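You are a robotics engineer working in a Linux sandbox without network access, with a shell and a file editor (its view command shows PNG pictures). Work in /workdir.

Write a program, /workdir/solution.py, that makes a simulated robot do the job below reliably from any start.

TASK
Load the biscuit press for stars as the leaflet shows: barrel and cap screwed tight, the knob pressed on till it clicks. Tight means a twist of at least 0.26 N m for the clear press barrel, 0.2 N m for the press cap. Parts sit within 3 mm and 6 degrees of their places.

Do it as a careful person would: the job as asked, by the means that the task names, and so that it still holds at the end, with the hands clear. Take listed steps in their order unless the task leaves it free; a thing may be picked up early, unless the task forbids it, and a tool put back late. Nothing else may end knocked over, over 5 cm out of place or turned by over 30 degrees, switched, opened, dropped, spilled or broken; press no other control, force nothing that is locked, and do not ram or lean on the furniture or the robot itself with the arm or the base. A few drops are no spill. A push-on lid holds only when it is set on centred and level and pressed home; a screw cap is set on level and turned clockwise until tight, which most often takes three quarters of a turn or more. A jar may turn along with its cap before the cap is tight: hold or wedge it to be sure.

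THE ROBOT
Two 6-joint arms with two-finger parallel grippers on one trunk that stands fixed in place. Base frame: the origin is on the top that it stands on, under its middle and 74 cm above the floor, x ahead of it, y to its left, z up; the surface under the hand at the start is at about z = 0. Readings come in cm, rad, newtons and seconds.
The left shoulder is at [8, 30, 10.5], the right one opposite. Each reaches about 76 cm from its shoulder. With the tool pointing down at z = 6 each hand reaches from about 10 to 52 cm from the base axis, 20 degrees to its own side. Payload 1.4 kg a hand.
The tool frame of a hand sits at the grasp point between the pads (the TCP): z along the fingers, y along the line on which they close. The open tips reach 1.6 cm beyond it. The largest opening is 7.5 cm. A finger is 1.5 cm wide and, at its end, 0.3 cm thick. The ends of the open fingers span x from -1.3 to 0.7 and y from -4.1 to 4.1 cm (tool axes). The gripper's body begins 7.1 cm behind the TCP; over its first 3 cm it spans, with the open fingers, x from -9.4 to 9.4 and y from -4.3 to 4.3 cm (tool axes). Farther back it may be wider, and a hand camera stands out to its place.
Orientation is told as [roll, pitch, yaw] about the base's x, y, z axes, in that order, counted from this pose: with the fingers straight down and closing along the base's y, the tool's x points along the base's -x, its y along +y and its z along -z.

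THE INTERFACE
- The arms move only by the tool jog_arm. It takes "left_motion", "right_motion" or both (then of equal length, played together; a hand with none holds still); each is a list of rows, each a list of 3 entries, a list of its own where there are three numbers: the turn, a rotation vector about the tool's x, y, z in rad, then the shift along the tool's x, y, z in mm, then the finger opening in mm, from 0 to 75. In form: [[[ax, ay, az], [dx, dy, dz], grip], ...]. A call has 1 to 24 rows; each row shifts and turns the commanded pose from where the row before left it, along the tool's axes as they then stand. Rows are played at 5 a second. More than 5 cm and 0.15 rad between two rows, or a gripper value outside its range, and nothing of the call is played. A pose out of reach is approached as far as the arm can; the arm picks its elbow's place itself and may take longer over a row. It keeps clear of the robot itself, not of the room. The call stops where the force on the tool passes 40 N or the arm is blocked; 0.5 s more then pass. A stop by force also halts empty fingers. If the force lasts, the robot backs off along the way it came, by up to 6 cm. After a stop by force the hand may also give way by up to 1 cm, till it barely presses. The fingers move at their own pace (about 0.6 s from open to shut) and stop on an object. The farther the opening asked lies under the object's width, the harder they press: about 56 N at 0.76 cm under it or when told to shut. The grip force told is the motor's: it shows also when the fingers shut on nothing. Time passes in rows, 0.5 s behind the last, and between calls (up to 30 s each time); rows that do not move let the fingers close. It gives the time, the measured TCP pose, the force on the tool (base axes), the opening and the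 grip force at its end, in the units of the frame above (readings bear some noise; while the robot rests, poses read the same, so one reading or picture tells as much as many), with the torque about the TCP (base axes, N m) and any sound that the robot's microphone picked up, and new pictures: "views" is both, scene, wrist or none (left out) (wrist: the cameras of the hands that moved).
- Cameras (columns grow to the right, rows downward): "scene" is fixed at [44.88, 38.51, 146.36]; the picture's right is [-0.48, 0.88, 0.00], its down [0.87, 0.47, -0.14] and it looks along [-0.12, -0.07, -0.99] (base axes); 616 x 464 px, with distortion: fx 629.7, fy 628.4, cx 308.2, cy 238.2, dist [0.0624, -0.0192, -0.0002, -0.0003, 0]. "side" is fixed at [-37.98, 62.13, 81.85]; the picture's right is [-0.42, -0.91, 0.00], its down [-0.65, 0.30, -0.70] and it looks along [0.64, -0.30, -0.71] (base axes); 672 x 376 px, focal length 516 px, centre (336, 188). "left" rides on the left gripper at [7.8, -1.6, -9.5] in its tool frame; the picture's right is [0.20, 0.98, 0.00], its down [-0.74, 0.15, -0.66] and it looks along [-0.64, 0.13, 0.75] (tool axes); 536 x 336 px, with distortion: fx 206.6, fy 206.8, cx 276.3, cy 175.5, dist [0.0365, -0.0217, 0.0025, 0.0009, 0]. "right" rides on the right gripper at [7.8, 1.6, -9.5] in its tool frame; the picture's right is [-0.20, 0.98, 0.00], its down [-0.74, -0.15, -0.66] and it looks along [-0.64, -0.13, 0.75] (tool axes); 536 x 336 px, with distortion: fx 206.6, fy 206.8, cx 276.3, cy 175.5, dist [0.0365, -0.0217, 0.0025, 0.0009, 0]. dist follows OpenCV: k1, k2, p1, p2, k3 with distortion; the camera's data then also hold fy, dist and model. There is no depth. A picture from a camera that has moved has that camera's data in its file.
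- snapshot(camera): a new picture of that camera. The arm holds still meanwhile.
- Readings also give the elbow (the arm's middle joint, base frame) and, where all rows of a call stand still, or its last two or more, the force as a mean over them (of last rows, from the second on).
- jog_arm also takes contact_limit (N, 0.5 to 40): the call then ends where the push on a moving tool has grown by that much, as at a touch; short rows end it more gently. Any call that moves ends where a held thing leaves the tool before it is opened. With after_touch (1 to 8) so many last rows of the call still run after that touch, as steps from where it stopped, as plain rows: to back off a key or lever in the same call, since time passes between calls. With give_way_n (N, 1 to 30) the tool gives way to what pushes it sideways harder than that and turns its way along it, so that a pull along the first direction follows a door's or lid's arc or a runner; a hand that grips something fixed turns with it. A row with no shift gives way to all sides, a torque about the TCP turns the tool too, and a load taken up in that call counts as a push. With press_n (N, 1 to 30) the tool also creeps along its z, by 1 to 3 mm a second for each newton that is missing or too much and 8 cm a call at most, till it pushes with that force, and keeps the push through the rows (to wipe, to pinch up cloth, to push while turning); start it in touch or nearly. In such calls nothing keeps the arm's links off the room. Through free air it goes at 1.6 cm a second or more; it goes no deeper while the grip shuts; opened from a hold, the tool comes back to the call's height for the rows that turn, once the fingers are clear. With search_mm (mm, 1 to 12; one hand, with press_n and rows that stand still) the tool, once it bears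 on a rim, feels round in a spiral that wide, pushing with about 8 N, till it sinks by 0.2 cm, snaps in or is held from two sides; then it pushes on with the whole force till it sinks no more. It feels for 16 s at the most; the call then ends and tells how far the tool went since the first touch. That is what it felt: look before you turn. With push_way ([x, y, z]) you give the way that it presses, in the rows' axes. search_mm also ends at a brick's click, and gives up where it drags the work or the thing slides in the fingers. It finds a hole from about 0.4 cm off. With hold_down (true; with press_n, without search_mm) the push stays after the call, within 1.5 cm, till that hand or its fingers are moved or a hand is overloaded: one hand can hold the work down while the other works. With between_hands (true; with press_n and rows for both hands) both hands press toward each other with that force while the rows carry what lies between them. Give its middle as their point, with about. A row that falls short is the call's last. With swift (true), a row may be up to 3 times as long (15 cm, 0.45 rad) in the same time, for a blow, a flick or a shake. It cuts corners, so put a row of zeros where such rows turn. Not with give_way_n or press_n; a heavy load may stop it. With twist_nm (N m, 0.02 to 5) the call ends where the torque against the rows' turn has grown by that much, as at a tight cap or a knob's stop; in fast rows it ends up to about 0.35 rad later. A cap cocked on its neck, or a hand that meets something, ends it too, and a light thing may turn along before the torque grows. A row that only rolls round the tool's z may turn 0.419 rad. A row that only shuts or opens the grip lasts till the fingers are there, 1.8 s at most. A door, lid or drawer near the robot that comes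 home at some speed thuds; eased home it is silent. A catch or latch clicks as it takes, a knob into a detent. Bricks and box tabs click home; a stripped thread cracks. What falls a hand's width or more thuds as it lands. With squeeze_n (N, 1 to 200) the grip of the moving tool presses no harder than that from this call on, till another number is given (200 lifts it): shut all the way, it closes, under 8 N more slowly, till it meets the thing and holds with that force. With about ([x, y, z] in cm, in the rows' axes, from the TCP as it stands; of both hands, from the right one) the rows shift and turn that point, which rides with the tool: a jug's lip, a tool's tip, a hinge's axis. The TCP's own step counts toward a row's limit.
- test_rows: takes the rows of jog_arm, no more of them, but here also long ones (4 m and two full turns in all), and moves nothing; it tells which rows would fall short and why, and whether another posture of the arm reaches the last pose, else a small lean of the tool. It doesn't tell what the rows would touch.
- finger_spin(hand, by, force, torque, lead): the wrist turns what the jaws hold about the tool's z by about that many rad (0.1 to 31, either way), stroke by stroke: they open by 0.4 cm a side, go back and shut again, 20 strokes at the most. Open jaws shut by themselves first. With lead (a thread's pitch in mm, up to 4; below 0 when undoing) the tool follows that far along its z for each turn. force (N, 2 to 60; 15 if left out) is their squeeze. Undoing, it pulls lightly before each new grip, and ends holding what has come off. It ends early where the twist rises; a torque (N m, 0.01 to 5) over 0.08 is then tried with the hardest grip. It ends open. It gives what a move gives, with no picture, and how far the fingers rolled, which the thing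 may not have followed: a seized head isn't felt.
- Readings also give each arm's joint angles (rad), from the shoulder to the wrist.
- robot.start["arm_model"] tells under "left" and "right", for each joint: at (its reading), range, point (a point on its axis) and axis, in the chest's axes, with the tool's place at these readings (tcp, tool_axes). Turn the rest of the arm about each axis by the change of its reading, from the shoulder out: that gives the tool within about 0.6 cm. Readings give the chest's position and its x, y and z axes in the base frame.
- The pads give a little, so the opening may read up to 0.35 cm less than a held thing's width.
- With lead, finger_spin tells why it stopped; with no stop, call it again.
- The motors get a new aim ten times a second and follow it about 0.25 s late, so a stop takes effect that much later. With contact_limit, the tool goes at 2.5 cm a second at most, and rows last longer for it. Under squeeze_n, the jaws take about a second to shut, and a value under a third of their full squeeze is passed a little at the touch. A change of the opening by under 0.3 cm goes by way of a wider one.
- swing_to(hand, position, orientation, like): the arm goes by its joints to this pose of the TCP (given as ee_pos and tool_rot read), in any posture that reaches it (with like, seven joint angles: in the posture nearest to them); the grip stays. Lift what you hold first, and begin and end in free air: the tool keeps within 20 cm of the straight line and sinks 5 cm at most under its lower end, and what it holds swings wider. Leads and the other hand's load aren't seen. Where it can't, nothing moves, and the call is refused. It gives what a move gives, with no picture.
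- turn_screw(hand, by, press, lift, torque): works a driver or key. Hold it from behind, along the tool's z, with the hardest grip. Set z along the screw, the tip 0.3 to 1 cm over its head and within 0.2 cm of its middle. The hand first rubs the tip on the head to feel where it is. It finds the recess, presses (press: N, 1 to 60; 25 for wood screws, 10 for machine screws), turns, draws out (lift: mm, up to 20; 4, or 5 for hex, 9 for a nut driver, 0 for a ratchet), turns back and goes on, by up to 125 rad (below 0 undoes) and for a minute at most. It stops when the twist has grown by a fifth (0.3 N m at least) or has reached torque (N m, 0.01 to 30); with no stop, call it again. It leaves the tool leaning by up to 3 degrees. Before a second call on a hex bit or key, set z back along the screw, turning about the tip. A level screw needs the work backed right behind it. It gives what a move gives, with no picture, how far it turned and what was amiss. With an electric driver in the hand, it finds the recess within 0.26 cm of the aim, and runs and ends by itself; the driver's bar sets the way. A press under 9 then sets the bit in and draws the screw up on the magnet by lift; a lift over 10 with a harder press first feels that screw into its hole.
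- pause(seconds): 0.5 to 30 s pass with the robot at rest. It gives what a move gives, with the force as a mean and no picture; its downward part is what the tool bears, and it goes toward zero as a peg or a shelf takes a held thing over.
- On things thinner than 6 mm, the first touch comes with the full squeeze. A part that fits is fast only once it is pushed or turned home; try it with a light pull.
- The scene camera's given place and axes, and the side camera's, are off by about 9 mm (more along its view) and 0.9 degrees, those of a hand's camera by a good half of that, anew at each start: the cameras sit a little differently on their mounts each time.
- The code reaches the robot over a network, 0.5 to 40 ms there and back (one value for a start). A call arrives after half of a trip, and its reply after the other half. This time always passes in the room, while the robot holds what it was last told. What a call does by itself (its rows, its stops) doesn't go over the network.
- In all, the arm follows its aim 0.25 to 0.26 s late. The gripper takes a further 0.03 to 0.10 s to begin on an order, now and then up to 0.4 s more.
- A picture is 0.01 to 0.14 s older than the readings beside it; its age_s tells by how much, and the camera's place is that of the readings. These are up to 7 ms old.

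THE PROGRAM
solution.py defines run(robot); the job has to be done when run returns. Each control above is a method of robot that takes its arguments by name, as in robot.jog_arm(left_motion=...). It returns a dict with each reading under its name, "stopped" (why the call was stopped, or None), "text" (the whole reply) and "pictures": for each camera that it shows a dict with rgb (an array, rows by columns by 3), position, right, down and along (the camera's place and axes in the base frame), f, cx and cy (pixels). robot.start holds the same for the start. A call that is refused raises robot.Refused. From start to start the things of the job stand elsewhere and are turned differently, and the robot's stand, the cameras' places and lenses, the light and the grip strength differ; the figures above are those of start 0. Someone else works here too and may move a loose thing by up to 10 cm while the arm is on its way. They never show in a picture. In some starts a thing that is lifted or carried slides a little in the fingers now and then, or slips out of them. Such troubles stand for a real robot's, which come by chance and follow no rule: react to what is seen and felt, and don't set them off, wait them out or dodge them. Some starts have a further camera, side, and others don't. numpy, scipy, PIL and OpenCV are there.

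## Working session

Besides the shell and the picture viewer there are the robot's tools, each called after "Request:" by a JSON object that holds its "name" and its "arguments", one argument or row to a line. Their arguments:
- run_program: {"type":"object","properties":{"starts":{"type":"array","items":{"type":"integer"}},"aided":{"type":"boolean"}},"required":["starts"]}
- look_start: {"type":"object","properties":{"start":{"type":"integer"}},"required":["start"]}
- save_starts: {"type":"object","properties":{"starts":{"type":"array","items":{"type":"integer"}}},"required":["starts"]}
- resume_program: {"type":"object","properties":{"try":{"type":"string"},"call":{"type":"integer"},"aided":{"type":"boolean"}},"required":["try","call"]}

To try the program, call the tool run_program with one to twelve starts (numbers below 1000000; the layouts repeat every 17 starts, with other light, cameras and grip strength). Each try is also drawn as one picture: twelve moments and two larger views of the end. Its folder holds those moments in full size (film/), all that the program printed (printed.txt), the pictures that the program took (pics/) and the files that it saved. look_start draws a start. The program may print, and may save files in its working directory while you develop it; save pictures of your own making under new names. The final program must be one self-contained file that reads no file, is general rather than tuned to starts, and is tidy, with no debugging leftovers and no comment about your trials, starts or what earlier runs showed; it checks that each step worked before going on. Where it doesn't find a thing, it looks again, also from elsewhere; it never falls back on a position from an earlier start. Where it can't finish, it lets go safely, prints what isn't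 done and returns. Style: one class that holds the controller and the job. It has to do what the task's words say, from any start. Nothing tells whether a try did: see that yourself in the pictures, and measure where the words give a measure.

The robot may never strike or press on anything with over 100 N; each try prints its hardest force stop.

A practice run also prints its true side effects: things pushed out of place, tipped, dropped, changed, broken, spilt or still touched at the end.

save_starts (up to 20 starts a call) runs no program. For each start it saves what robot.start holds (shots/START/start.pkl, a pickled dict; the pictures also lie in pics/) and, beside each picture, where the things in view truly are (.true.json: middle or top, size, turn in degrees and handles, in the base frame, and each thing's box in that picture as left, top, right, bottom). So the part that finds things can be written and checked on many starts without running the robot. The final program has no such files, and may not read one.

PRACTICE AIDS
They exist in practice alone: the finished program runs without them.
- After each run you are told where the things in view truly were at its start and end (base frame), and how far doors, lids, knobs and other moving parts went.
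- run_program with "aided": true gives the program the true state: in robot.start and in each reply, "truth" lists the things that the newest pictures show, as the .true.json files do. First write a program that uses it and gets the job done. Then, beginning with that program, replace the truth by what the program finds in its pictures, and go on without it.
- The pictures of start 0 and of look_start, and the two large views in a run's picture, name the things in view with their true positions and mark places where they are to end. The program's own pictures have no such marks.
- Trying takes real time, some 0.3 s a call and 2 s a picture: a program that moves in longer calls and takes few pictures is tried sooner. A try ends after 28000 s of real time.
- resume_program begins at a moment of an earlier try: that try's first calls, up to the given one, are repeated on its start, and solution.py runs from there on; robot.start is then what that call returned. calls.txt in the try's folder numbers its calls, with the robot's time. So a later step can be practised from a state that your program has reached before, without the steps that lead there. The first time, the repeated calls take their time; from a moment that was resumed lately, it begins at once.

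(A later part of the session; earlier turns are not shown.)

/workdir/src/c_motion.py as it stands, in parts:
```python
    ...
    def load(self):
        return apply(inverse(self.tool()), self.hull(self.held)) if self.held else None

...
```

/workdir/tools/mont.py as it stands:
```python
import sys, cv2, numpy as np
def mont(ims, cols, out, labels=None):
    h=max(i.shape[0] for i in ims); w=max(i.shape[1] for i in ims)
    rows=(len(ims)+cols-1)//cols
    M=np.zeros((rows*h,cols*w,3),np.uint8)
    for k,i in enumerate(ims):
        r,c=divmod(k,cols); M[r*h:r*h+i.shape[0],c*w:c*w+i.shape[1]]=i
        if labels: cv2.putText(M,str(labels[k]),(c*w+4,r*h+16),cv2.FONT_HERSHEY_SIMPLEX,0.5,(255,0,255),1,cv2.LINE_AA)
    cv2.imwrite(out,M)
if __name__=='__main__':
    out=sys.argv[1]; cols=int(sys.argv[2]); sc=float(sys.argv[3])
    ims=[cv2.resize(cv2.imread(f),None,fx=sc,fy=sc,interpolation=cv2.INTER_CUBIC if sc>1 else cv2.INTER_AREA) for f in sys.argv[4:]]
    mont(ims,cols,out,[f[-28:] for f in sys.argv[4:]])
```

```bash
cd /workdir; sed -n 1,290p src/d_skills.py
```

```text
    # ------------------------------------------------------------------ looking for things

    def viewpoint(self, radius, bearing, tilt, roll):
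        """Poses of the tool on the table, by distance and bearing from the arm's base, outward tilt and roll in degrees."""
        bearing, tilt, roll = (turn(np.multiply.outer(angle, axis * DEG)) for angle, axis in ((bearing, Z), (tilt, -Y), (roll, Z)))
        return pose(self.base, bearing) @ pose(np.multiply.outer(radius, X), tilt @ DOWN @ roll)

    def survey(self):
        """Look at the whole table from above everything on it, and find the parts, the leaflet and the rest."""
        self.look(self.robot.start)
        views = [self.view]
        self.glide(pose(Z * 3.5) @ self.tool(), pace=2)
        for radius, bearing, tilt, roll in SURVEY:
            goal = pose(Z * 16.3) @ self.viewpoint(radius, bearing, tilt, roll)
            self.play(np.linspace(self.joints, self.reach(goal)[0], 3)[1:], 4.5, look=True)
            views.append(self.view)
        self.surveying = False
        # The plainest parts come first, as each find makes the arm's pose surer for the next.
        for name in ('clover disc', 'ribbon disc', 'ring', 'star disc', 'foot', 'cap', 'dough', 'knob', 'barrel',
                     'sleeve', 'plunger'):
            self.believe(self.parts[name], self.search(self.parts[name], views), SURE)
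            if name == 'foot':
                self.find_leaflet(views)
        for name in GRIPS:
            if self.parts[name].rest is None:
                self.locate(self.parts[name], views)
        self.find_rest()

    def believe(self, part, find, least):
        self.note(f'find {part.name} {find.score:.2f} {getattr(find, "place", "")}')
        if find.score > least:
            self.state, self.covariance, part.rest, part.parent = find.belief
        return find.score > least

    def inspect(self, spot, floor):
        """Two views of a spot from different sides, with the hand and its load above a height."""
        spot, load, free = spot * [1, 1, 0] + 2 * Z, self.load(), np.uint8(self.view.free)
        radius, swing, tilt, roll = np.mgrid[14:52:6, -45:46:15, 7:40:8, -90:91:30].reshape(4, -1)
        goals = self.viewpoint(radius, np.arctan2(*(spot - self.base)[1::-1]) / DEG + swing, tilt, roll)
        goals[:, 2, 3] = floor - apply(goals, TIPS if load is None else np.vstack([TIPS, load]))[..., 2].min(1)
        if self.held:
            cv2.fillConvexPoly(free, cv2.convexHull(np.int32(self.project(apply(inverse(self.mount), load)))), 0)
        seen = apply(inverse(goals @ self.mount), spot[None])[:, 0]
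        field = sample(cv2.distanceTransform(free, cv2.DIST_L2, 3), self.project(seen))[:, 0] * seen[:, 2] / self.focal[0]
        joints, merit = self.rate(goals, 0.5, load=load)
        merit = np.where(field > 3, merit + 0.3 * np.minimum(field, 12) - 0.15 * norm(seen), -np.inf)
        ways, views = unit((goals @ self.mount)[:, :3, 3] - spot), []
        for _ in range(6):
            if len(views) < 2 and (index := self.best(joints, merit)):
                if self.route(joints[index]) is not None:
                    self.travel(joints[index])
                    views.append(self.view)
                merit = merit - 3 * np.exp(-(norm(ways - ways[index]) / 0.4) ** 2)
        return views

    def locate(self, part, views=()):
        """Find a part in some views, or else in new ones from place after place, near its last one first."""
        last = self.base + 30 * X if part.rest is None else self.middle(part)
        floor = 2 + max([12] + [SEATS.get(member.name, 0) + member.height for member in self.members(part) if member is not part])
        spots = self.base + revolve(np.array([[20], [36], [54]]), 0, np.arange(-130, 30, 30) * DEG).reshape(-1, 3)
        spots = [spot for spot in spots[np.argsort(norm(spots - last))] if spot[1] > -2]
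        for spot in [None] * bool(views) + [last] + spots:
            views = views if spot is None else self.inspect(spot, floor)
            find = self.search(part, views, *(() if spot is None else (spot, 25)))
            if self.believe(part, find, SURE):
                return views
            if find.score > SEEN:
                views = self.inspect(find.place, floor)
                if self.believe(part, self.search(part, views, find.place, 5), (SEEN + SURE) / 2):
                    return views
        raise Missing(f'the {part.name} is nowhere to be seen')

    def expect(self, part, in_view=False):
        """Make sure that the last picture shows a part, or one that it moves with, where it is thought to be."""
        part = self.root(part)
        for second in (False, True):
            scores = [self.view.shown[member.name] for member in self.members(part) if member.name in self.view.shown]
            if max(scores, default=0 if in_view else 1) > SEEN:
                return
            self.note(f'NOT SEEN {part.name} {self.view.shown}')
            if not second:
                self.doubt(part, 2 * self.jump(part))
                self.look()
        raise Failed(f'the {part.name} is not where it was')

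    # ------------------------------------------------------------------ picking and putting down

    def handle(self, part):
        """Height, width, squeeze and tilts for gripping a part. The press is gripped by what is screwed on last."""
        for other in self.members(part)[::-1]:
            if other is not part and other.turns > 1:
                height, width, squeeze, tilts = GRIPS[other.name]
                return SEATS[other.name] + height, width, squeeze, tilts + (30, 36)
        return GRIPS[part.name]

    def mounted(self):
        return [part.name for part in self.members(self.parts['foot'])]

    @staticmethod
    def grips(height, tilts):
        """Poses of the tool in a part's frame, heading along its x."""
        return pose(Z * height, turn(-Y * np.reshape(tilts, (-1, 1)) * DEG) @ DOWN) @ pose(-PAD)

    def rate(self, goals, rise, least=-1.2, **clearance):
        """Joint angles for poses of the tool and their merit, given that it comes down by `rise` with the least leeway."""
        joints, room = self.solve(goals)
        merit, usable = np.full(room.shape, -np.inf), room > 0.03
        if usable.any():
            low = joints[usable]
            high, high_room = self.solve(pose(Z * rise) @ goals[usable], low)
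            way = np.stack([low, (low + high) / 2, high])
            gap, leeway = self.clearance(way, **clearance).min(0), self.leeway(way).min(0)
            posture = 0.5 * np.abs(low[:, 5]) + 1.5 * np.abs(low[:, 4] - np.pi / 2) + 4 * np.maximum(0.9 - low[:, 2], 0)
            spare = np.minimum(np.minimum(room[usable], high_room), 0.1)
            roomy = 2 * np.sqrt(np.clip(gap, 0, 3)) + 3 * np.minimum(leeway - 1.3, 0) + 8 * spare
            merit[usable] = np.where((gap > 0.2) & (leeway > least) & (spare > 0), roomy - posture, -np.inf)
        return joints, merit

    def best(self, joints, merit):
        """The index of the best joint angles that the robot itself also finds possible."""
        for margin in (0.4, 0):
            for flat in np.argsort(-merit, axis=None)[:20]:
                index = np.unravel_index(flat, merit.shape)
                if np.isfinite(merit[index]) and self.allowed(joints[index], margin):
                    return index
        return None

    def allowed(self, joints, margin):
        """Whether the robot would come straight down to some joint angles, and go on by a margin towards its base."""
        up, down = self.column(self.joints)[0][-1], self.column(joints)[0]
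        poses = self.reading(np.vstack([self.aim, np.linspace(up, down[-1], 5), down[:10][::-1], joints]))
        poses[-1, :3, 3] += margin * unit(self.base - poses[-1, :3, 3])
        steps = change(np.eye(4), inverse(poses[:-1]) @ poses[1:])
        reply = self.robot.test_rows(left_motion=[[step[3:].tolist(), (step[:3] * 10).tolist(), 10 * self.opening]
                                                  for step in steps])
        self.tested(reply['text'])
        return str(len(steps)) not in str(reply.get('left hand would fall short', '')).split('(')[0]

    def wide(self, part):
        return min(self.handle(part)[1] + 2.8, 7.5)

    def plan_pick(self, part, tilts, place=None, least=-1.2):
        """The best way to take a part, and to bring it upright to a place: the turn about its axis, and the grip."""
        placed = self.where(part)
        lean = np.arctan2(placed[2, 1], placed[2, 0])
        spins, grips = pose(axes=turn((lean + HEADINGS)[:, None] * Z)), self.grips(self.handle(part)[0], tilts)
        goals = placed @ spins[:, None] @ grips
        joints, merit = self.rate(goals, 1.5, least, opening=self.wide(part), straddled=part)
        drop = np.abs(goals[..., 2, 1]) * self.wide(part) / 2      # of the lower fingertip
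        merit = np.where(drop < np.clip(goals[..., 2, 3] - 2, 0.35, 1), merit - drop, -np.inf)
        merit = merit - 0.03 * np.abs(np.abs(tilts) - abs(tilts[0]))
        for axes in part.tried:
            merit = merit - 1.5 * (norm(goals[..., :3, :3] - axes).max(-1) < 0.15)
        if place is not None:
            there = pose(place, turn(HEADINGS[:, None, None] * Z)) @ grips
            skip = [part.name] + self.mounted() * int(place[2] > 1 or part.name == 'foot')
            merit = merit + self.rate(there, 2.5, opening=self.wide(part), skip=skip, straddled=part)[1].max(0)
        index = self.best(joints, merit)
        return index and (spins[index[0]], grips[index[1]])

    def reach_for(self, part, spin, grip):
        """Bring the open fingers round a part, watching it on the way."""
        def goal(rise=0.0):
            tool = self.where(part) @ spin @ grip
            return pose(Z * (rise + max(0, 0.05 - apply(tool, TIPS)[:, 2].min()))) @ tool

        over, planned = self.hull(self.root(part))[:, 2].max() - apply(goal(), TIPS)[:, 2].min(), self.middle(part)
        self.opening = self.wide(part)
        self.doubt(self.root(part), 0.6 * self.jump(self.root(part)))
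        self.travel(self.reach(goal(over + 2))[0])
        self.expect(part)
        if norm(self.middle(part) - planned) > 2:
            raise Failed(f'the {part.name} has been moved')
        self.glide(goal(over + 0.4), look=True)
        self.expect(part)
        self.settle(PAD, apply(goal(over + 0.4), PAD[None])[0], fine=0.005)
        self.glide(goal(), look=True)
        self.expect(part, in_view=True)
        self.settle(PAD, apply(goal(), PAD[None])[0], fine=0.0025 if part.height > 1 else 0.0012)
        if norm(apply(self.tool(), PAD[None]) - apply(goal(), PAD[None]))[0] > 0.6:
            raise Failed(f'the fingers do not get round the {part.name}')

    def shut(self, part):
        _, width, squeeze, _ = self.handle(part)
        self.fingers(0, squeeze_n=squeeze)
        if abs(self.width - width) > 0.35:
            raise Failed(f'the fingers did not get hold of the {part.name}')

    def shut_on(self, part, spin, grip):
        """Close the fingers. The pads centre the part between them, and leave it where it is otherwise."""
        before = inverse(self.tool()) @ self.where(part) @ spin
        self.shut(part)
        local = inverse(grip)
        shift = (apply(before, grip[None, :3, 3]) - apply(local, grip[None, :3, 3]))[0] * [1, 0, 1]
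        self.assume(part, pose(shift) @ local, [0.12, 0.04, 0.1, 1 * DEG, 3 * DEG, 0.5 * DEG], 'hand', PAD)
        self.held, part.width = part, self.width

    def pick(self, part, spin, grip):
        part.tried.append((self.where(part) @ spin @ grip)[:3, :3])
        self.reach_for(part, spin, grip)
        self.shut_on(part, spin, grip)
        part.tried.clear()
        self.rise(2.5)
        self.expect(part)
        self.note('picked')

    def take(self, part, place):
        """Get hold of a part so that it can be brought upright to a place, setting it down on the way if need be."""
        if self.held and (self.held is not part or self.station(place, skip=self.mounted(), straddled=part) is None):
            self.set_down()
        for _ in range(4):
            if self.held:
                return
            if plan := self.plan_pick(part, self.handle(part)[3], place, 0.7):
                self.pick(part, *plan)
            elif plan := self.plan_pick(part, range(0, 70, 5), self.free_places(part, -np.inf)[0]):
                self.pick(part, *plan)
                if place[2] > 1:
                    self.set_down(-np.inf)
            elif plan := self.plan_pick(part, [*range(0, 105, 5), *range(-100, -75, 5)]):
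                self.pick(part, *plan)
                self.set_down(-np.inf)
            else:
                break
        if not self.held:
            raise Failed(f'no room to take the {part.name}')

    def bring(self, place, heading):
        """The tool's pose that sets the held part upright at a place."""
        return pose(place, turn(np.multiply.outer(heading, Z))) @ inverse(self.grasped())

    def station(self, place, **clearance):
        """The best heading for setting the held part at a place."""
        index = self.best(*self.rate(self.bring(place, HEADINGS), 1.5, opening=min(self.width + 1.6, 7.5), **clearance))
        return index and HEADINGS[index[0]]

    def release(self, local, spread, parent=None):
        part, self.held = self.held, None
        self.assume(part, local, spread, parent, apply(local, Z[None] * part.height / 2)[0])
        self.fingers(self.width + 1.6)

    def set_down(self, slack=0.3):
        """Put the held part on a free place: upright, or else lying so that the next grip can stand it up."""
        part = self.held
        places = self.free_places(part, slack)
        for place in places[:4]:
            if (heading := self.station(place, straddled=part)) is not None:
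                return self.put(pose(place, turn(heading * Z)))
        lying = pose(places[:, None, None], turn(HEADINGS[::2, None, None] * Z)) @ self.lying(part)
        again = self.rate(lying @ self.grips(self.handle(part)[0], (55, 65)), 1.5, opening=self.wide(part), straddled=part)[1]
        lying = lying @ pose(axes=turn([0 * Z, np.pi * Z]))
        joints, merit = self.rate(lying @ inverse(self.grasped()), 1.5, opening=self.wide(part), load=self.load(), straddled=part)
        index = self.best(joints, merit + np.maximum(again.max(-1, keepdims=True), -9))
        if not index:
            raise Failed(f'no room to set the {part.name} down')
        self.put(lying[index])

    def put(self, placed):
        """Leave the held part in a pose on the table."""
        def goal(rise):
            return pose(rise * Z) @ placed @ inverse(self.grasped())

        part = self.held
        self.travel(self.reach(goal(2))[0])
        self.glide(goal(0.6), look=True)
        self.glide(goal(-0.25), pace=0.4)
        self.note('put')
        off = self.middle(part) - apply(placed, Z[None] * part.height / 2)[0]
        self.release(pose(off * [1, 1, 0]) @ placed, 0.4 * STANDING)
        self.rise(self.hull(part)[:, 2].max() + 2 - self.tool()[2, 3])
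        self.expect(part)

    def free_places(self, part, slack):
        """Places within easy reach and far from everything else, the best first: the part's own if it is nearly as good."""
        places = self.base + revolve(np.arange(21, 33)[:, None], 0, np.arange(-50, 16, 2) * DEG).reshape(-1, 3)
        places = np.vstack([self.middle(part) * [1, 1, 0], places])
        loose = [other for other in self.known() if other.parent is None and other is not part]
        gaps = [self.to_room(places + Z * 0.5) + 1] + [self.to_part(other, places + Z * 0.5) for other in loose]
        # The elbow comes low on the way to a far part.
        ways = [self.middle(other) - self.base for other in loose if other.name in GRIPS]
        gaps += [np.abs(np.cross(places - self.base, unit(way))[:, 2]) - 5 for way in ways if norm(way) > 57]
        merit = (-np.exp(-(np.array(gaps) - 6) / 3).sum(0) - 0.01 * (norm(places - self.base) - 27) ** 2
                 - 0.5 * np.maximum(places[:, 1] - 32, 0))
        merit[0] += slack
        best = []
        for _ in range(20):
            best.append(places[merit.argmax()])
            merit[norm(places - best[-1]) < 3.5] = -np.inf
        return np.array(best)
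```

```bash
cd /workdir; sed -n 290,530p src/d_skills.py; cat tools/shim.py
```

```text
        return np.array(best)

    # ------------------------------------------------------------------ fitting one part to another

    def creep_over(self, place, point):
        """Creep till the shoulder alone would lower a point of the held part's axis to a place."""
        for count in range(4):
            if self.settle(apply(self.grasped(), Z[None] * point)[0], place(), height=False) and count:
                break
            self.look()
        self.note('lined')

    def lower(self, place, point):
        turns = self.trim(apply(self.grasped(), Z[None] * point)[0], place)
        self.shift(turns * [0, 1, 0, 0, 0, 0], pace=0.25)

    def hover(self, target, heading, level):
        """Hold the part level a little above the pose in which its lower end is at a level over the target's top."""
        self.glide(self.bring(self.top(target) + (level + 1.1) * Z, heading), look=True)
        self.expect(target, in_view=True)
        self.expect(self.held, in_view=True)
        joints = self.reach(self.bring(self.top(target) + level * Z, heading))[0]
        self.shift(joints - self.joints - [0, 0.45 / (norm(self.top(target)[:2] - self.base[:2]) - 2), 0, 0, 0, 0], pace=1)

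    def approach(self, part, target):
        """Fetch a part to just beyond the target's top, where the camera sees them both. Returns its heading."""
        self.take(part, self.top(target))
        heading, planned = self.station(self.top(target), skip=self.mounted()), self.top(target)
        if heading is None:
            raise Failed(f'no room to fit the {part.name}')
        self.doubt(self.parts['foot'], 0.2 * STANDING)
        self.travel(self.reach(self.bring(planned + revolve(3, 2.5, heading), heading))[0])
        self.note('aside')
        self.expect(target)
        self.expect(part)
        if norm(self.top(target) - planned) > 2:
            raise Failed('the press has been moved')
        return heading

    def depth(self, target):
        """How far the held part's lower end is under the target's top."""
        return self.top(target)[2] - self.where(self.held)[2, 3]

    def hangs(self):
        """Lift the hand a little, and see whether the foot comes with it."""
        foot = self.parts['foot']
        standing, low = self.where(foot), self.tool()
        self.rise(2.5, look=False)
        views = [self.develop(self.robot.snapshot(camera='left')['pictures']['left'])]
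        stays, follows = (self.suppose(foot, placed, [0.1, 0.1, 0.1, DEG, DEG, 0], views).score
                          for placed in (standing, self.tool() @ inverse(low) @ standing))
        self.note(f'stays {stays:.2f} follows {follows:.2f}')
        return follows >= stays

    def caught(self):
        """Whether the held barrel's thread has taken the foot, which is too shallow a fit to be told by its depth."""
        low = self.tool()
        if not self.hangs():
            return False
        self.doubt(self.parts['foot'], 0.3 * STANDING)
        self.glide(pose(-0.3 * Z) @ low, pace=0.8, look=True)
        self.note('back')
        return True

    def insert(self, target, heading, inset, depth):
        """Mate the held part with the target's top. They meet when the part is down by `inset`."""
        for attempt in range(5):
            self.hover(target, heading, -inset)
            self.creep_over(lambda: self.top(target), inset)
            self.lower(self.top(target) - 0.3 * Z, inset)
            self.glide(self.bring(self.top(target) - (inset + depth + 0.5) * Z, heading), pace=0.4, look=True)
            self.note(f'down {self.depth(target):.2f}')
            if self.caught() if self.held.name == 'barrel' else self.depth(target) > inset + depth - 0.1:
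                return
        raise Failed(f'the {self.held.name} does not fit on the {target.name}')

    def leave(self):
        """Let the held part go to its seat, and draw back."""
        part, foot = self.held, self.parts['foot']
        self.release(pose(Z * SEATS[part.name]), [0.1, 0.1, 0.15, 2 * DEG, 2 * DEG, 0], 'foot')
        self.doubt(foot, 0.2 * STANDING)
        self.rise(max(self.hull(foot)[:, 2].max() + 2.5 - self.tool()[2, 3], 3))
        self.note('left', part.name)

    def seated(self, part):
        """Whether the last picture shows a part level in its seat."""
        local = inverse(self.where(self.parts['foot'])) @ self.where(part)
        return (self.view.shown.get(part.name, 0) > SURE and local[2, 2] > np.cos(6 * DEG)
                and abs(local[2, 3] - SEATS[part.name]) < 0.3)

    def above_tips(self):
        """How far the held part's lower end is over the fingertips."""
        return self.where(self.held)[2, 3] - apply(self.tool(), TIPS)[:, 2].min()

    def grip_in_place(self, part):
        """Bring the fingers round a part that is on the press already."""
        plan = self.plan_pick(part, GRIPS[part.name][3])
        if not plan:
            raise Failed(f'no room to grip the {part.name}')
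        self.reach_for(part, *plan)
        return plan

    def bear(self, push):
        """Push straight down with so many newtons."""
        self.push, self.bias = push, np.zeros(6)
        self.play([self.joints], pace=0.8)

    # ------------------------------------------------------------------ screwing

    def arc(self, centre, angle):
        """Joint angles that turn the tool about the upright through a point, as far as it can, and how far that is."""
        angles = np.linspace(0, angle, 2 + int(abs(angle) / 0.1))
        goals = pose(centre, turn(angles[:, None] * Z)) @ pose(-centre) @ self.tool()
        path, room = self.solve(goals, self.joints)
        gap = self.clearance(path, skip=self.mounted())
        count = np.cumprod((room > np.clip(room[0] - 0.002, 0, 0.06)) & (gap > min(gap[0] - 0.01, 1)))[1:].sum()
        return path[1:count + 1], abs(angles[count])

    def heading(self):
        return np.arctan2(-self.tool()[1, 0], -self.tool()[0, 0])

    def regrip(self, part):
        """Open the fingers, turn back anticlockwise and grip the part again."""
        height, _, _, tilts = GRIPS[part.name]
        self.fingers(7.5, look=True)
        self.play(self.arc(self.middle(part), 4.2)[0], look=True)
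        self.expect(part)
        goal = pose(self.where(part)[:3, 3], turn(Z * self.heading())) @ self.grips(height, tilts[0])[0]
        self.glide(goal)
        self.settle(PAD, apply(goal, PAD[None])[0], fine=0.003)
        self.shut(part)

    def screw(self, part, turns):
        """Turn the gripped part clockwise, pressing on it so that the foot stays put."""
        for stroke in range(14):
            path, angle = self.arc(apply(self.tool(), PAD[None])[0], -min(2 * np.pi * turns, 4.2))
            self.bear(12)
            self.play(path)
            self.note(f'turned {angle:.1f}')
            self.bear(0)
            turns, part.turns = turns - angle / (2 * np.pi), part.turns + angle / (2 * np.pi)
            self.doubt(self.parts['foot'], 0.4 * STANDING)
            self.assume(part, pose(Z * (SEATS[part.name] + PITCH * max(TURNS - part.turns, 0))), [0.03, 0.03, 0.1, 0, 0, 0], 'foot')
            if turns < 0.02:
                return
            self.regrip(part)
        raise Failed(f'no room to turn the {part.name}')

    def twist(self):
        """The twist on the held press, as the mean of what the two arms feel."""
        placed, felt = self.where(self.held), []
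        for side in ('left', 'right'):
            lever = (self.reply[side + '_ee_pos'] - placed[:3, 3]) / 100
            felt.append(placed[:3, 2] @ (self.reply[side + '_wrist_torque'] + np.cross(lever, self.reply[side + '_ft_force'])))
        return (felt[0] - felt[1]) / 2

    def lift_press(self, part):
        """Lift the press by the gripped part, and see that the foot comes with it."""
        foot = self.parts['foot']
        self.look()
        standing, tilt = self.where(foot), np.arccos(-self.tool()[2, 2]) / DEG
        spin = pose(axes=standing[:3, :3].T @ turn(Z * self.heading()))
        self.shut_on(foot, spin, self.grips(self.handle(foot)[0], tilt)[0])
        if not self.hangs():
            self.assume(part, inverse(self.tool()) @ self.where(part), 0.3 * SLIDING, 'hand', PAD)
            self.assume(foot, standing, 0.3 * STANDING)
            self.held, part.width, part.turns = part, self.width, 0
            raise Failed(f'the thread of the {part.name} has not taken')
        self.look()
        self.note('lifted', part.name)

    def tighten(self):
        """Twist the held press while the other hand holds its foot. Returns whether it got tight."""
        foot = self.parts['foot']
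        self.travel(self.reach(nudge(np.array(MEETING)) @ pose(axes=turn(10 * DEG * Z)) @ inverse(self.grasped()))[0])
        self.note('there')
        self.expect(foot)
        self.other.hold(self.where(foot))
        self.play()
        placed, start, zero, twists = self.where(foot), self.tool(), self.twist(), [0, 0]
        for angle in np.arange(0.04, 1.3, 0.04):
            joints, room = self.solve(pose(placed[:3, 3], turn(-angle * placed[:3, 2])) @ pose(-placed[:3, 3]) @ start, self.joints)
            if room < 0.02 or self.play([joints]):
                break
            twists.append(self.twist() - zero)
            if np.mean(twists[-2:]) > TIGHT:
                break
        self.note(f'twists {np.round(twists[2:], 2)}')
        self.other.withdraw()
        self.doubt(foot, SLIDING)
        self.look()
        self.note('twisted')
        return np.mean(twists[-2:]) > TIGHT

    def get_ready(self, leaflet):
        """For the right arm: rise with shut fingers, swerving towards the wall as far as the leaflet demands."""
        self.look(self.robot.start)
        self.fingers(1)
        edge = apply(leaflet, np.array([[-10, 0, 32.5], [10, 0, 32.5]]))[:, 1].min()
        for swerve in (np.clip((self.base[1] + 8 - edge) / 3.6, 0, 1), 0.5):
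            if not any(self.play([joints * [swerve, 1, 1, 1, 1, 1]], 2, look=True) for joints in RISING):
                self.play([WAITING], 4.5)
                self.fingers(7.5, look=True)
                self.surveying = False
                return
        raise Failed('the right arm was held up')

    def hold(self, placed):
        """For the right arm: come over the leaflet and grip the foot, which is near a pose."""
        foot = self.parts['foot']
        self.assume(foot, placed, [0.4, 0.4, 0.4, DEG, DEG, DEG])
        self.assume(self.parts['barrel'], pose(Z * SEATS['barrel']), np.zeros(6), 'foot')
        towards = inverse(placed)[:3, :3] @ revolve(1, 0, 75 * DEG)
        grip = pose(axes=turn(Z * np.arctan2(towards[1], towards[0]))) @ self.grips(2.2, 80)[0]

        def goal(short):
            return self.solve(self.where(foot) @ grip @ pose(-short * Z), np.r_[1.15, WAITING[1:]])[0]

        self.retreat = [np.r_[goal(9)[0], WAITING[1:]], WAITING]
        self.play([self.retreat[0], goal(9)], 4.5, look=True)
        self.retreat.insert(0, self.joints)
        for short in (7, 4, 0):
            self.expect(foot, in_view=True)
            self.play([goal(short)], 1.5, look=short > 0)
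        self.fingers(0, squeeze_n=60)
        self.note('holding')
        if abs(self.width - GRIPS['foot'][1]) > 0.35:
            raise Failed('the right hand did not get hold of the foot')

    def withdraw(self):
        """For the right arm: let go and return to where it waits."""
        if self.retreat:
            self.fingers(7.5)
            self.play(self.retreat, 3.5)
            self.retreat = []


# ===================================================================== development shim
import pickle, time, traceback
NAMES={'press foot':'foot','star disc':'star disc','sealing ring':'ring','clear press barrel':'barrel','roll of chilled dough':'dough','plunger':'plunger','press cap':'cap','brass stop sleeve':'sleeve','palm knob':'knob','ribbon disc':'ribbon disc','clover disc':'clover disc'}
np.set_printoptions(precision=2,suppress=True,linewidth=200)
class Logged:
    def __init__(s,robot):
        s.r=robot; s.start=robot.start; s.Refused=robot.Refused; s.log=[]; s.truth={}; s.fresh=set(); s.keep('start',{},robot.start); s.n=0
    def keep(s,name,kw,o):
        d=dict(o); d['call']=name; d['kw']=kw; s.log.append(d)
        if o.get('pictures'):
            s.fresh=set()
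            for t in o.get('truth') or []: s.truth[NAMES.get(t['name'],t['name'])]=t; s.fresh.add(NAMES.get(t['name'],t['name']))
    def __getattr__(s,name):
        def f(**kw):
            o=getattr(s.r,name)(**kw); s.keep(name,kw,o); s.n+=1; return o
        return f
class Dev(BiscuitPress):
    def __init__(s,robot,side='left'):
        s.seeded=set(); s.watch=['foot']
        if len(robot.start.get('pictures') or {})<3: robot.start=pickle.load(open('/workdir/shots/1/start.pkl','rb'))
        super().__init__(robot,side)
    def say(s,*a):
        with open('dev.txt','a') as f: print(*[x.replace('np.float64','') if isinstance(x,str) else x for x in a],file=f)
    def tested(s,text):
        if 'every row is in reach' not in text: s.say('   test_rows:',text[:300])
    def look(s,reply=None):
        if SEED and s.side=='left': s.seed()
        super().look(reply); v=s.view
        s.robot.log[-1]['snap']=dict(state=s.state.copy(),parts={p.name:(p.rest,p.parent) for p in s.known()},side=s.side,joints=v.joints,width=v.width,shown=v.shown,matched=[n for n,e in v.shown.items() if e>SEEN])
    def seed(s):
        for n,t in s.robot.truth.items():
            if n in s.seeded: continue
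            s.seeded.add(n); c=np.array(t['centre'])
            if n in s.parts and t['tilt']==0: s.assume(s.parts[n],pose([*c[:2],t['foot_top_z'][0]]),0.4*STANDING)
            if n=='disc rest': s.rest=pose([*c[:2],0],turn(Z*t['yaw']*DEG))
            if n=='leaflet': s.leaflet=pose([*c[:2],0],turn(Z*(t['yaw']+180)*DEG))@pose([0,9.65,0],turn(X*35.5*DEG))
    def note(s,tag,*names):
        o=s.reply; r1=lambda v,n=1:'['+' '.join(f'{x:.{n}f}' for x in v)+']'
        if tag.startswith('find'): return s.say(f'[{s.robot.n}] {tag}',s.robot.truth.get(tag[5:].split(' 0.')[0],{}).get('centre'))
        line=f"[{s.robot.n}] {tag} F={r1(o[s.side+'_ft_force'],0)} w={s.width}"
        ex=[l for l in o['text'].split('\n') if not l.startswith(('left','right','chest','time_s','pictures','truth','stops so far'))]
        if ex: line+=' '+str(ex)
        if s.robot.log[-1].get('pictures') and s.view:
            for n in dict.fromkeys([*names,*([s.held.name] if s.held else []),*getattr(s,'watch',())]):
                p=s.parts[n]
                if n in s.robot.fresh and p.rest is not None:
                    t=s.robot.truth[n]; W=s.where(p); c=apply(W,Z[None]*p.height/2)[0]; sh=s.view.shown.get(n)
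                    line+=f" | {n[:4]} {r1(t['centre'])} t{t['tilt']} d{r1(c-t['centre'],2)} t{np.arccos(min(1,W[2,2]))/DEG:.1f}"+(f" ev{sh:.2f}" if sh is not None else '')
        s.say(line+(' R' if s.side=='right' else ''))
    def checkpoint(s,tag):
        f=lambda x:{k:v for k,v in x.__dict__.items() if k not in('robot','view','other')}
        pickle.dump((f(s),f(s.other),s.robot.truth),open(f'ck_{tag.replace(" ","_")}.pkl','wb')); s.say(f'== {tag} after call {s.robot.n} t={s.reply["time_s"]}')
    def restore(s,path):
        d,o,tr=pickle.load(open(path,'rb')); s.__dict__.update(d); s.other.__dict__.update(o); s.robot.truth={**tr,**s.robot.truth}
def run(robot):
    r=Logged(robot); d=Dev(r)
    try: experiment(d)
    except Exception: d.say(traceback.format_exc()); print(traceback.format_exc()[-300:])
    finally: pickle.dump(r.log,open('log.pkl','wb'))
```

```bash
cd /workdir; ls tools; cat tools/see.py; cat tools/q.py; ls runs | tail -30; grep -n "barrel\|barr" runs/032_start1/dev.txt | cut -c1-220 | head -40
```

```text
ba.py
cam.py
cover.py
dev.py
errm.py
fake.py
fing.py
fit.py
fnd.py
fric.py
kin.py
lay.py
meet.py
mont.py
off1.py
pnp.py
q.py
r7.sh
rel.py
see.py
selffit.py
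selffit2.py
selffit3.py
sheet.py
shim.py
stiff.py
tw.py
xs.py
# see.py RUN scale cols calls|all [x0,y0,x1,y1] [raw]: wrist pictures with the filter's overlay
import sys,pickle,glob; sys.path.insert(0,'/workdir/tools')
exec(''.join(open(f).read() for f in sorted(glob.glob('/workdir/src/[a-z]_*.py'))))
from mont import mont
def load(run):
    L=pickle.load(open(run+'/log.pkl','rb'))
    st=L[0] if 'arm_model' in L[0] and len(L[0].get('pictures') or {})>=3 else pickle.load(open('/workdir/shots/1/start.pkl','rb'))
    return L,BiscuitPress(Record(start=st))
def restore(B,o):
    s=o['snap']; B=B if s['side']=='left' else B.other; B.state=s['state'].copy(); B.joints=s['joints']; B.width=s['width']
    for p in B.parts.values(): p.rest,p.parent=s['parts'].get(p.name,(None,None))
    B.held=next((p for p in B.known() if p.parent=='hand'),None)
    v=B.develop(o['pictures'][s['side']]); v.matched=s['matched']; return B,v,o['pictures'][s['side']]['rgb']
def overlay(B,v,rgb,k,box,raw=False):
    x0,y0,x1,y1=box; im=cv2.resize(rgb[y0:y1,x0:x1,::-1],None,fx=k,fy=k,interpolation=cv2.INTER_CUBIC)
    if not raw:
      for n,s in [(p.name,B.predict(v,B.state,p.name)) for p in B.known()]:
        for u in B.project(s.points)-[x0,y0]: cv2.circle(im,tuple(np.round(((u+.5)*k-.5)*16).astype(int)),9,(0,200,0) if n in v.matched else (255,0,255),-1,cv2.LINE_AA,4)
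    return im
if __name__=='__main__':
    L,B=load(sys.argv[1]); k=float(sys.argv[2]); ok=[i for i,o in enumerate(L) if 'snap' in o and o['snap']['side'] in (o.get('pictures') or {})]
    a=sys.argv[4]; idx=ok if a=='all' else [i for i in ok if int(a.split('-')[0])<=i<=int(a.split('-')[1])] if '-' in a else [min(ok,key=lambda i:abs(i-int(x))) for x in a.split(',')]
    box=list(map(int,sys.argv[5].split(','))) if len(sys.argv)>5 else (0,0,536,336)
    mont([overlay(*restore(B,L[i]),k,box,len(sys.argv)>6) for i in idx],int(sys.argv[3]),'/workdir/out/m.png',idx)
# q.py RUN a b : joints and poses of calls a..b
import sys; sys.path.insert(0,'/workdir/tools')
from see import *
np.set_printoptions(precision=2,suppress=True,linewidth=220)
L,B=load(sys.argv[1])
for i in range(int(sys.argv[2]),min(len(L),int(sys.argv[3])+1)):
    o=L[i]
    if o['call']!='jog_arm': print(i,o['call']); continue
    side='left' if 'left_motion' in o['kw'] else 'right'; A=B if side=='left' else B.other
    if 'snap' in o and o['snap']['side'] in o['pictures']: restore(B,o)
    q=np.array(o[side+'_joint angles'])[JOINTS]; T=A.tool(q)
    ex=[l[:110] for l in o['text'].split('\n') if not l.startswith(('left','right','chest','time_s','pictures','truth','stops so far','hardest press'))]
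    print(i,side[0],q,T[:3,3].round(1),'t%.0f'%(np.arccos(-T[2,2])/DEG),'w',o[side+'_grip_width'],'n',len(o['kw'][side+'_motion']),'F',np.round(o[side+'_ft_force']),'P' if o.get('pictures') else '',ex or '')
021_start24
021_start25
021_start26
021_start27
021_start28
021_start29
022_start2
022_start4
022_start8
023_start4
024_start1
024_start2
024_start3
024_start4
024_start5
024_start8
025_start1
026_start1
027_start0
027_start1
027_start3
027_start7
028_start1
029_start1
030_start1
031_start1
032_start0
032_start1
032_start3
032_start7
9:[16] find barrel 0.40 [21.76 22.54  5.51] [21.7, 22.5, 5.5]
12:[16] find barrel 0.41 [22.17 22.57  5.51] [21.7, 22.5, 5.5]
13:[20] find barrel 0.47 [21.75 22.57  5.51] [21.7, 22.5, 5.5]
27:== barrel after call 105 t=159.0
28:[112] picked F=[-1 -0 -2] w=5.07 | barr [21.5 22.6 7.7] t1 d[0.18 -0.18 -0.01] t1.5 ev0.46 | foot [24.1 9.0 1.6] t0 d[0.11 -0.14 -0.00] t0.0 ev0.73
29:[114] aside F=[-1 1 -2] w=5.07 | barr [26.1 7.1 11.2] t2 d[0.27 -0.32 -0.02] t0.5 ev0.53 | foot [24.1 9.0 1.6] t0 d[0.13 -0.17 -0.00] t0.0 ev0.65
30:[126] lined F=[1 -1 -1] w=5.07 | barr [24.0 9.2 9.1] t1 d[0.25 -0.32 -0.05] t1.3 ev0.49 | foot [24.1 9.0 1.6] t0 d[0.13 -0.14 -0.00] t0.0 ev0.62
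31:[128] down 0.14 F=[1 0 5] w=5.07 | barr [23.9 9.4 8.7] t2 d[0.22 -0.36 -0.14] t0.2 ev0.51 | foot [24.1 9.0 1.6] t0 d[0.13 -0.15 -0.00] t0.0 ev0.63
32:[130] stays 0.54 follows 0.38 F=[-1 -0 -0] w=5.07 | barr [23.8 9.6 11.0] t2 d[0.15 -0.38 -0.12] t0.1 ev0.51 | foot [24.1 9.0 1.6] t0 d[0.13 -0.15 -0.00] t0.0 ev0.63
33:[142] lined F=[-1 1 -2] w=5.07 | barr [24.0 9.3 8.9] t1 d[0.24 -0.37 -0.07] t1.0 ev0.53 | foot [24.1 9.0 1.6] t0 d[0.12 -0.15 -0.00] t0.0 ev0.61
34:[144] down 0.18 F=[-0 -0 6] w=5.07 | barr [24.0 9.2 8.6] t2 d[0.26 -0.35 -0.08] t0.5 ev0.51 | foot [24.1 9.0 1.6] t0 d[0.12 -0.15 -0.00] t0.0 ev0.59
35:[146] stays 0.52 follows 0.41 F=[-0 2 -2] w=5.07 | barr [23.9 9.4 10.8] t2 d[0.30 -0.34 -0.15] t0.2 ev0.51 | foot [24.1 9.0 1.6] t0 d[0.12 -0.15 -0.00] t0.0 ev0.59
36:[152] lined F=[0 -0 -0] w=5.07 | barr [24.0 9.3 9.0] t1 d[0.22 -0.42 -0.21] t0.9 ev0.48 | foot [24.1 9.0 1.6] t0 d[0.11 -0.15 -0.00] t0.0 ev0.60
37:[154] down 0.21 F=[-0 -0 6] w=5.07 | barr [23.9 9.3 8.7] t1 d[0.25 -0.43 -0.22] t0.4 ev0.50 | foot [24.1 9.0 1.6] t0 d[0.11 -0.15 -0.00] t0.0 ev0.61
38:[156] stays 0.54 follows 0.36 F=[0 1 -1] w=5.07 | barr [23.9 9.4 10.8] t2 d[0.14 -0.40 -0.09] t0.3 ev0.50 | foot [24.1 9.0 1.6] t0 d[0.11 -0.15 -0.00] t0.0 ev0.61
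39:[160] lined F=[1 0 -1] w=5.07 | barr [23.9 9.3 8.8] t1 d[0.25 -0.43 -0.16] t0.6 ev0.51 | foot [24.1 9.0 1.6] t0 d[0.11 -0.15 -0.00] t0.0 ev0.58
40:[162] down 0.43 F=[0 1 6] w=5.07 | barr [24.0 9.0 8.5] t0 d[0.33 -0.46 -0.23] t1.0 ev0.47 | foot [24.0 9.1 1.6] t0 d[0.20 -0.25 -0.00] t0.0 ev0.64
41:[164] stays 0.37 follows 0.56 F=[-1 0 -2] w=5.07 | barr [23.8 9.3 10.5] t1 d[0.33 -0.35 -0.30] t0.3 ev0.47 | foot [23.8 9.4 3.6] t1 d[0.40 -0.55 -2.00] t0.0 ev0.64
42:[165] back F=[-1 -0 4] w=5.07 | barr [23.9 9.2 8.5] t1 d[0.24 -0.46 -0.23] t0.8 ev0.50 | foot [23.9 9.2 1.6] t0 d[0.07 -0.10 -0.00] t0.0 ev0.67
43:== barrel_on after call 165 t=212.8
50:== barrel_screwed after call 215 t=318.2
52:[220] lifted F=[-0 0 -3] w=5.07 | barr [24.0 10.0 10.1] t1 d[0.03 -0.05 0.11] t0.5 ev0.56 | foot [23.9 10.1 3.8] t1 d[0.07 -0.14 0.08] t0.5 ev0.65
70:[297] NOT SEEN foot {'clover disc': (0.8231260050604133), 'ribbon disc': (0.6748779435378562), 'plunger': (0.5521473789315606), 'barrel': (0.17140506516816864), 'cap': (0.0)} F=[-1 1 -1] w=0.88 | plun [25.3 7.2 20.8] 
71:[299] JUMP barrel 0.19 0.44 F=[1 -1 -1] w=0.88 | plun [22.3 9.8 19.2] t1 d[-0.06 -0.05 0.19] t0.3 ev0.60 | foot [23.0 9.7 1.6] t0 d[-0.76 0.26 0.00] t0.0
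77:[310] NOT SEEN cap {'ribbon disc': (0.7239538076379519), 'barrel': (0.4422252198601968), 'cap': (0.0)} F=[0 -1 1] w=7.5 | foot [23.0 9.7 1.6] t0 d[0.06 -0.13 -0.00] t0.0
85:[328] NOT SEEN foot {'ribbon disc': (0.656117074823994), 'cap': (0.6312564819233261), 'clover disc': (0.6241790804279277), 'barrel': (0.2418206764574783), 'plunger': (0.07110143457864407)} F=[1 -0 1] w=5.86 | cap [22.
```

```bash
cd /workdir; python3 -c "
import json,glob
f=sorted(glob.glob('shots/1/pics/*.true.json'))
d=json.load(open(f[0]))
print(type(d))
for t in (d if isinstance(d,list) else d.get('things',d)):
    print(t)
" | cut -c1-400
```

```text
<class 'dict'>
{'name': 'press foot', 'centre': [36.0, 27.3, 1.6], 'size': [7.4, 7.4, 3.2], 'yaw': -130.0, 'tilt': 0, 'foot_top_z': [0.0, 3.2], 'box': [219, 3, 302, 100]}
{'name': 'star disc', 'centre': [50.0, 19.6, 2.0], 'size': [4.9, 4.9, 0.4], 'yaw': 178.0, 'tilt': 0, 'foot_top_z': [1.8, 2.2], 'box': [146, 154, 185, 182]}
{'name': 'sealing ring', 'centre': [50.5, 34.3, 2.0], 'size': [5.0, 5.0, 0.4], 'yaw': 178.0, 'tilt': 0, 'foot_top_z': [1.8, 2.2], 'box': [271, 180, 309, 210]}
{'name': 'roll of chilled dough', 'centre': [66.8, 1.9, 4.5], 'size': [4.1, 4.1, 9.0], 'yaw': -164.0, 'tilt': 0, 'foot_top_z': [0.0, 9.0], 'box': [-10, 220, 73, 294]}
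{'name': 'plunger', 'centre': [24.8, 30.7, 5.0], 'size': [4.2, 4.2, 9.9], 'yaw': -170.0, 'tilt': 0, 'foot_top_z': [0.0, 9.9]}
{'name': 'brass stop sleeve', 'centre': [33.3, 35.7, 1.1], 'size': [2.0, 2.0, 2.2], 'yaw': -46.0, 'tilt': 0, 'foot_top_z': [0.0, 2.2], 'box': [347, 35, 380, 66]}
{'name': 'clear press barrel', 'centre': [21.7, 22.5, 5.5], 'size': [5.2, 5.2, 11.0], 'yaw': -151.0, 'tilt': 0, 'foot_top_z': [0.0, 11.0]}
{'name': 'press cap', 'centre': [33.5, 8.9, 1.4], 'size': [6.0, 6.0, 2.8], 'yaw': 53.0, 'tilt': 0, 'foot_top_z': [0.0, 2.8], 'box': [-16, -52, 70, 25]}
{'name': 'palm knob', 'centre': [12.4, 18.6, 1.7], 'size': [4.0, 4.0, 3.4], 'yaw': -52.0, 'tilt': 0, 'foot_top_z': [0.0, 3.4]}
{'name': 'clover disc', 'centre': [50.3, 26.9, 2.0], 'size': [4.9, 4.9, 0.4], 'yaw': 178.0, 'tilt': 0, 'foot_top_z': [1.8, 2.2], 'box': [213, 169, 253, 200]}
{'name': 'disc rest', 'centre': [50.2, 23.3, 0.9], 'size': [29.0, 6.0, 1.8], 'yaw': 88.0, 'tilt': 0, 'foot_top_z': [0.0, 1.8], 'box': [63, 119, 320, 209]}
{'name': 'leaflet', 'centre': [39.8, -13.1, 13.3], 'size': [42.0, 19.3, 26.5], 'yaw': -168.0, 'tilt': 0, 'foot_top_z': [0.0, 26.5], 'box': [-50, 39, 30, 246]}
{'name': 'ribbon disc', 'centre': [49.8, 12.2, 2.0], 'size': [4.9, 4.9, 0.4], 'yaw': 178.0, 'tilt': 0, 'foot_top_z': [1.8, 2.2], 'box': [69, 137, 123, 177]}
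{'name': 'dough dish', 'centre': [63.0, 15.5, 0.5], 'size': [9.2, 9.2, 0.9], 'yaw': -180.0, 'tilt': 0, 'foot_top_z': [0.0, 0.9]}
```

```bash
cd /workdir; python3 tools/see.py runs/032_start1 5 2 114,126 170,40,370,250 raw; cp out/m.png out/m1.png; python3 tools/see.py runs/032_start1 5 2 114,126 170,40,370,250
```

```text
(no output)
```

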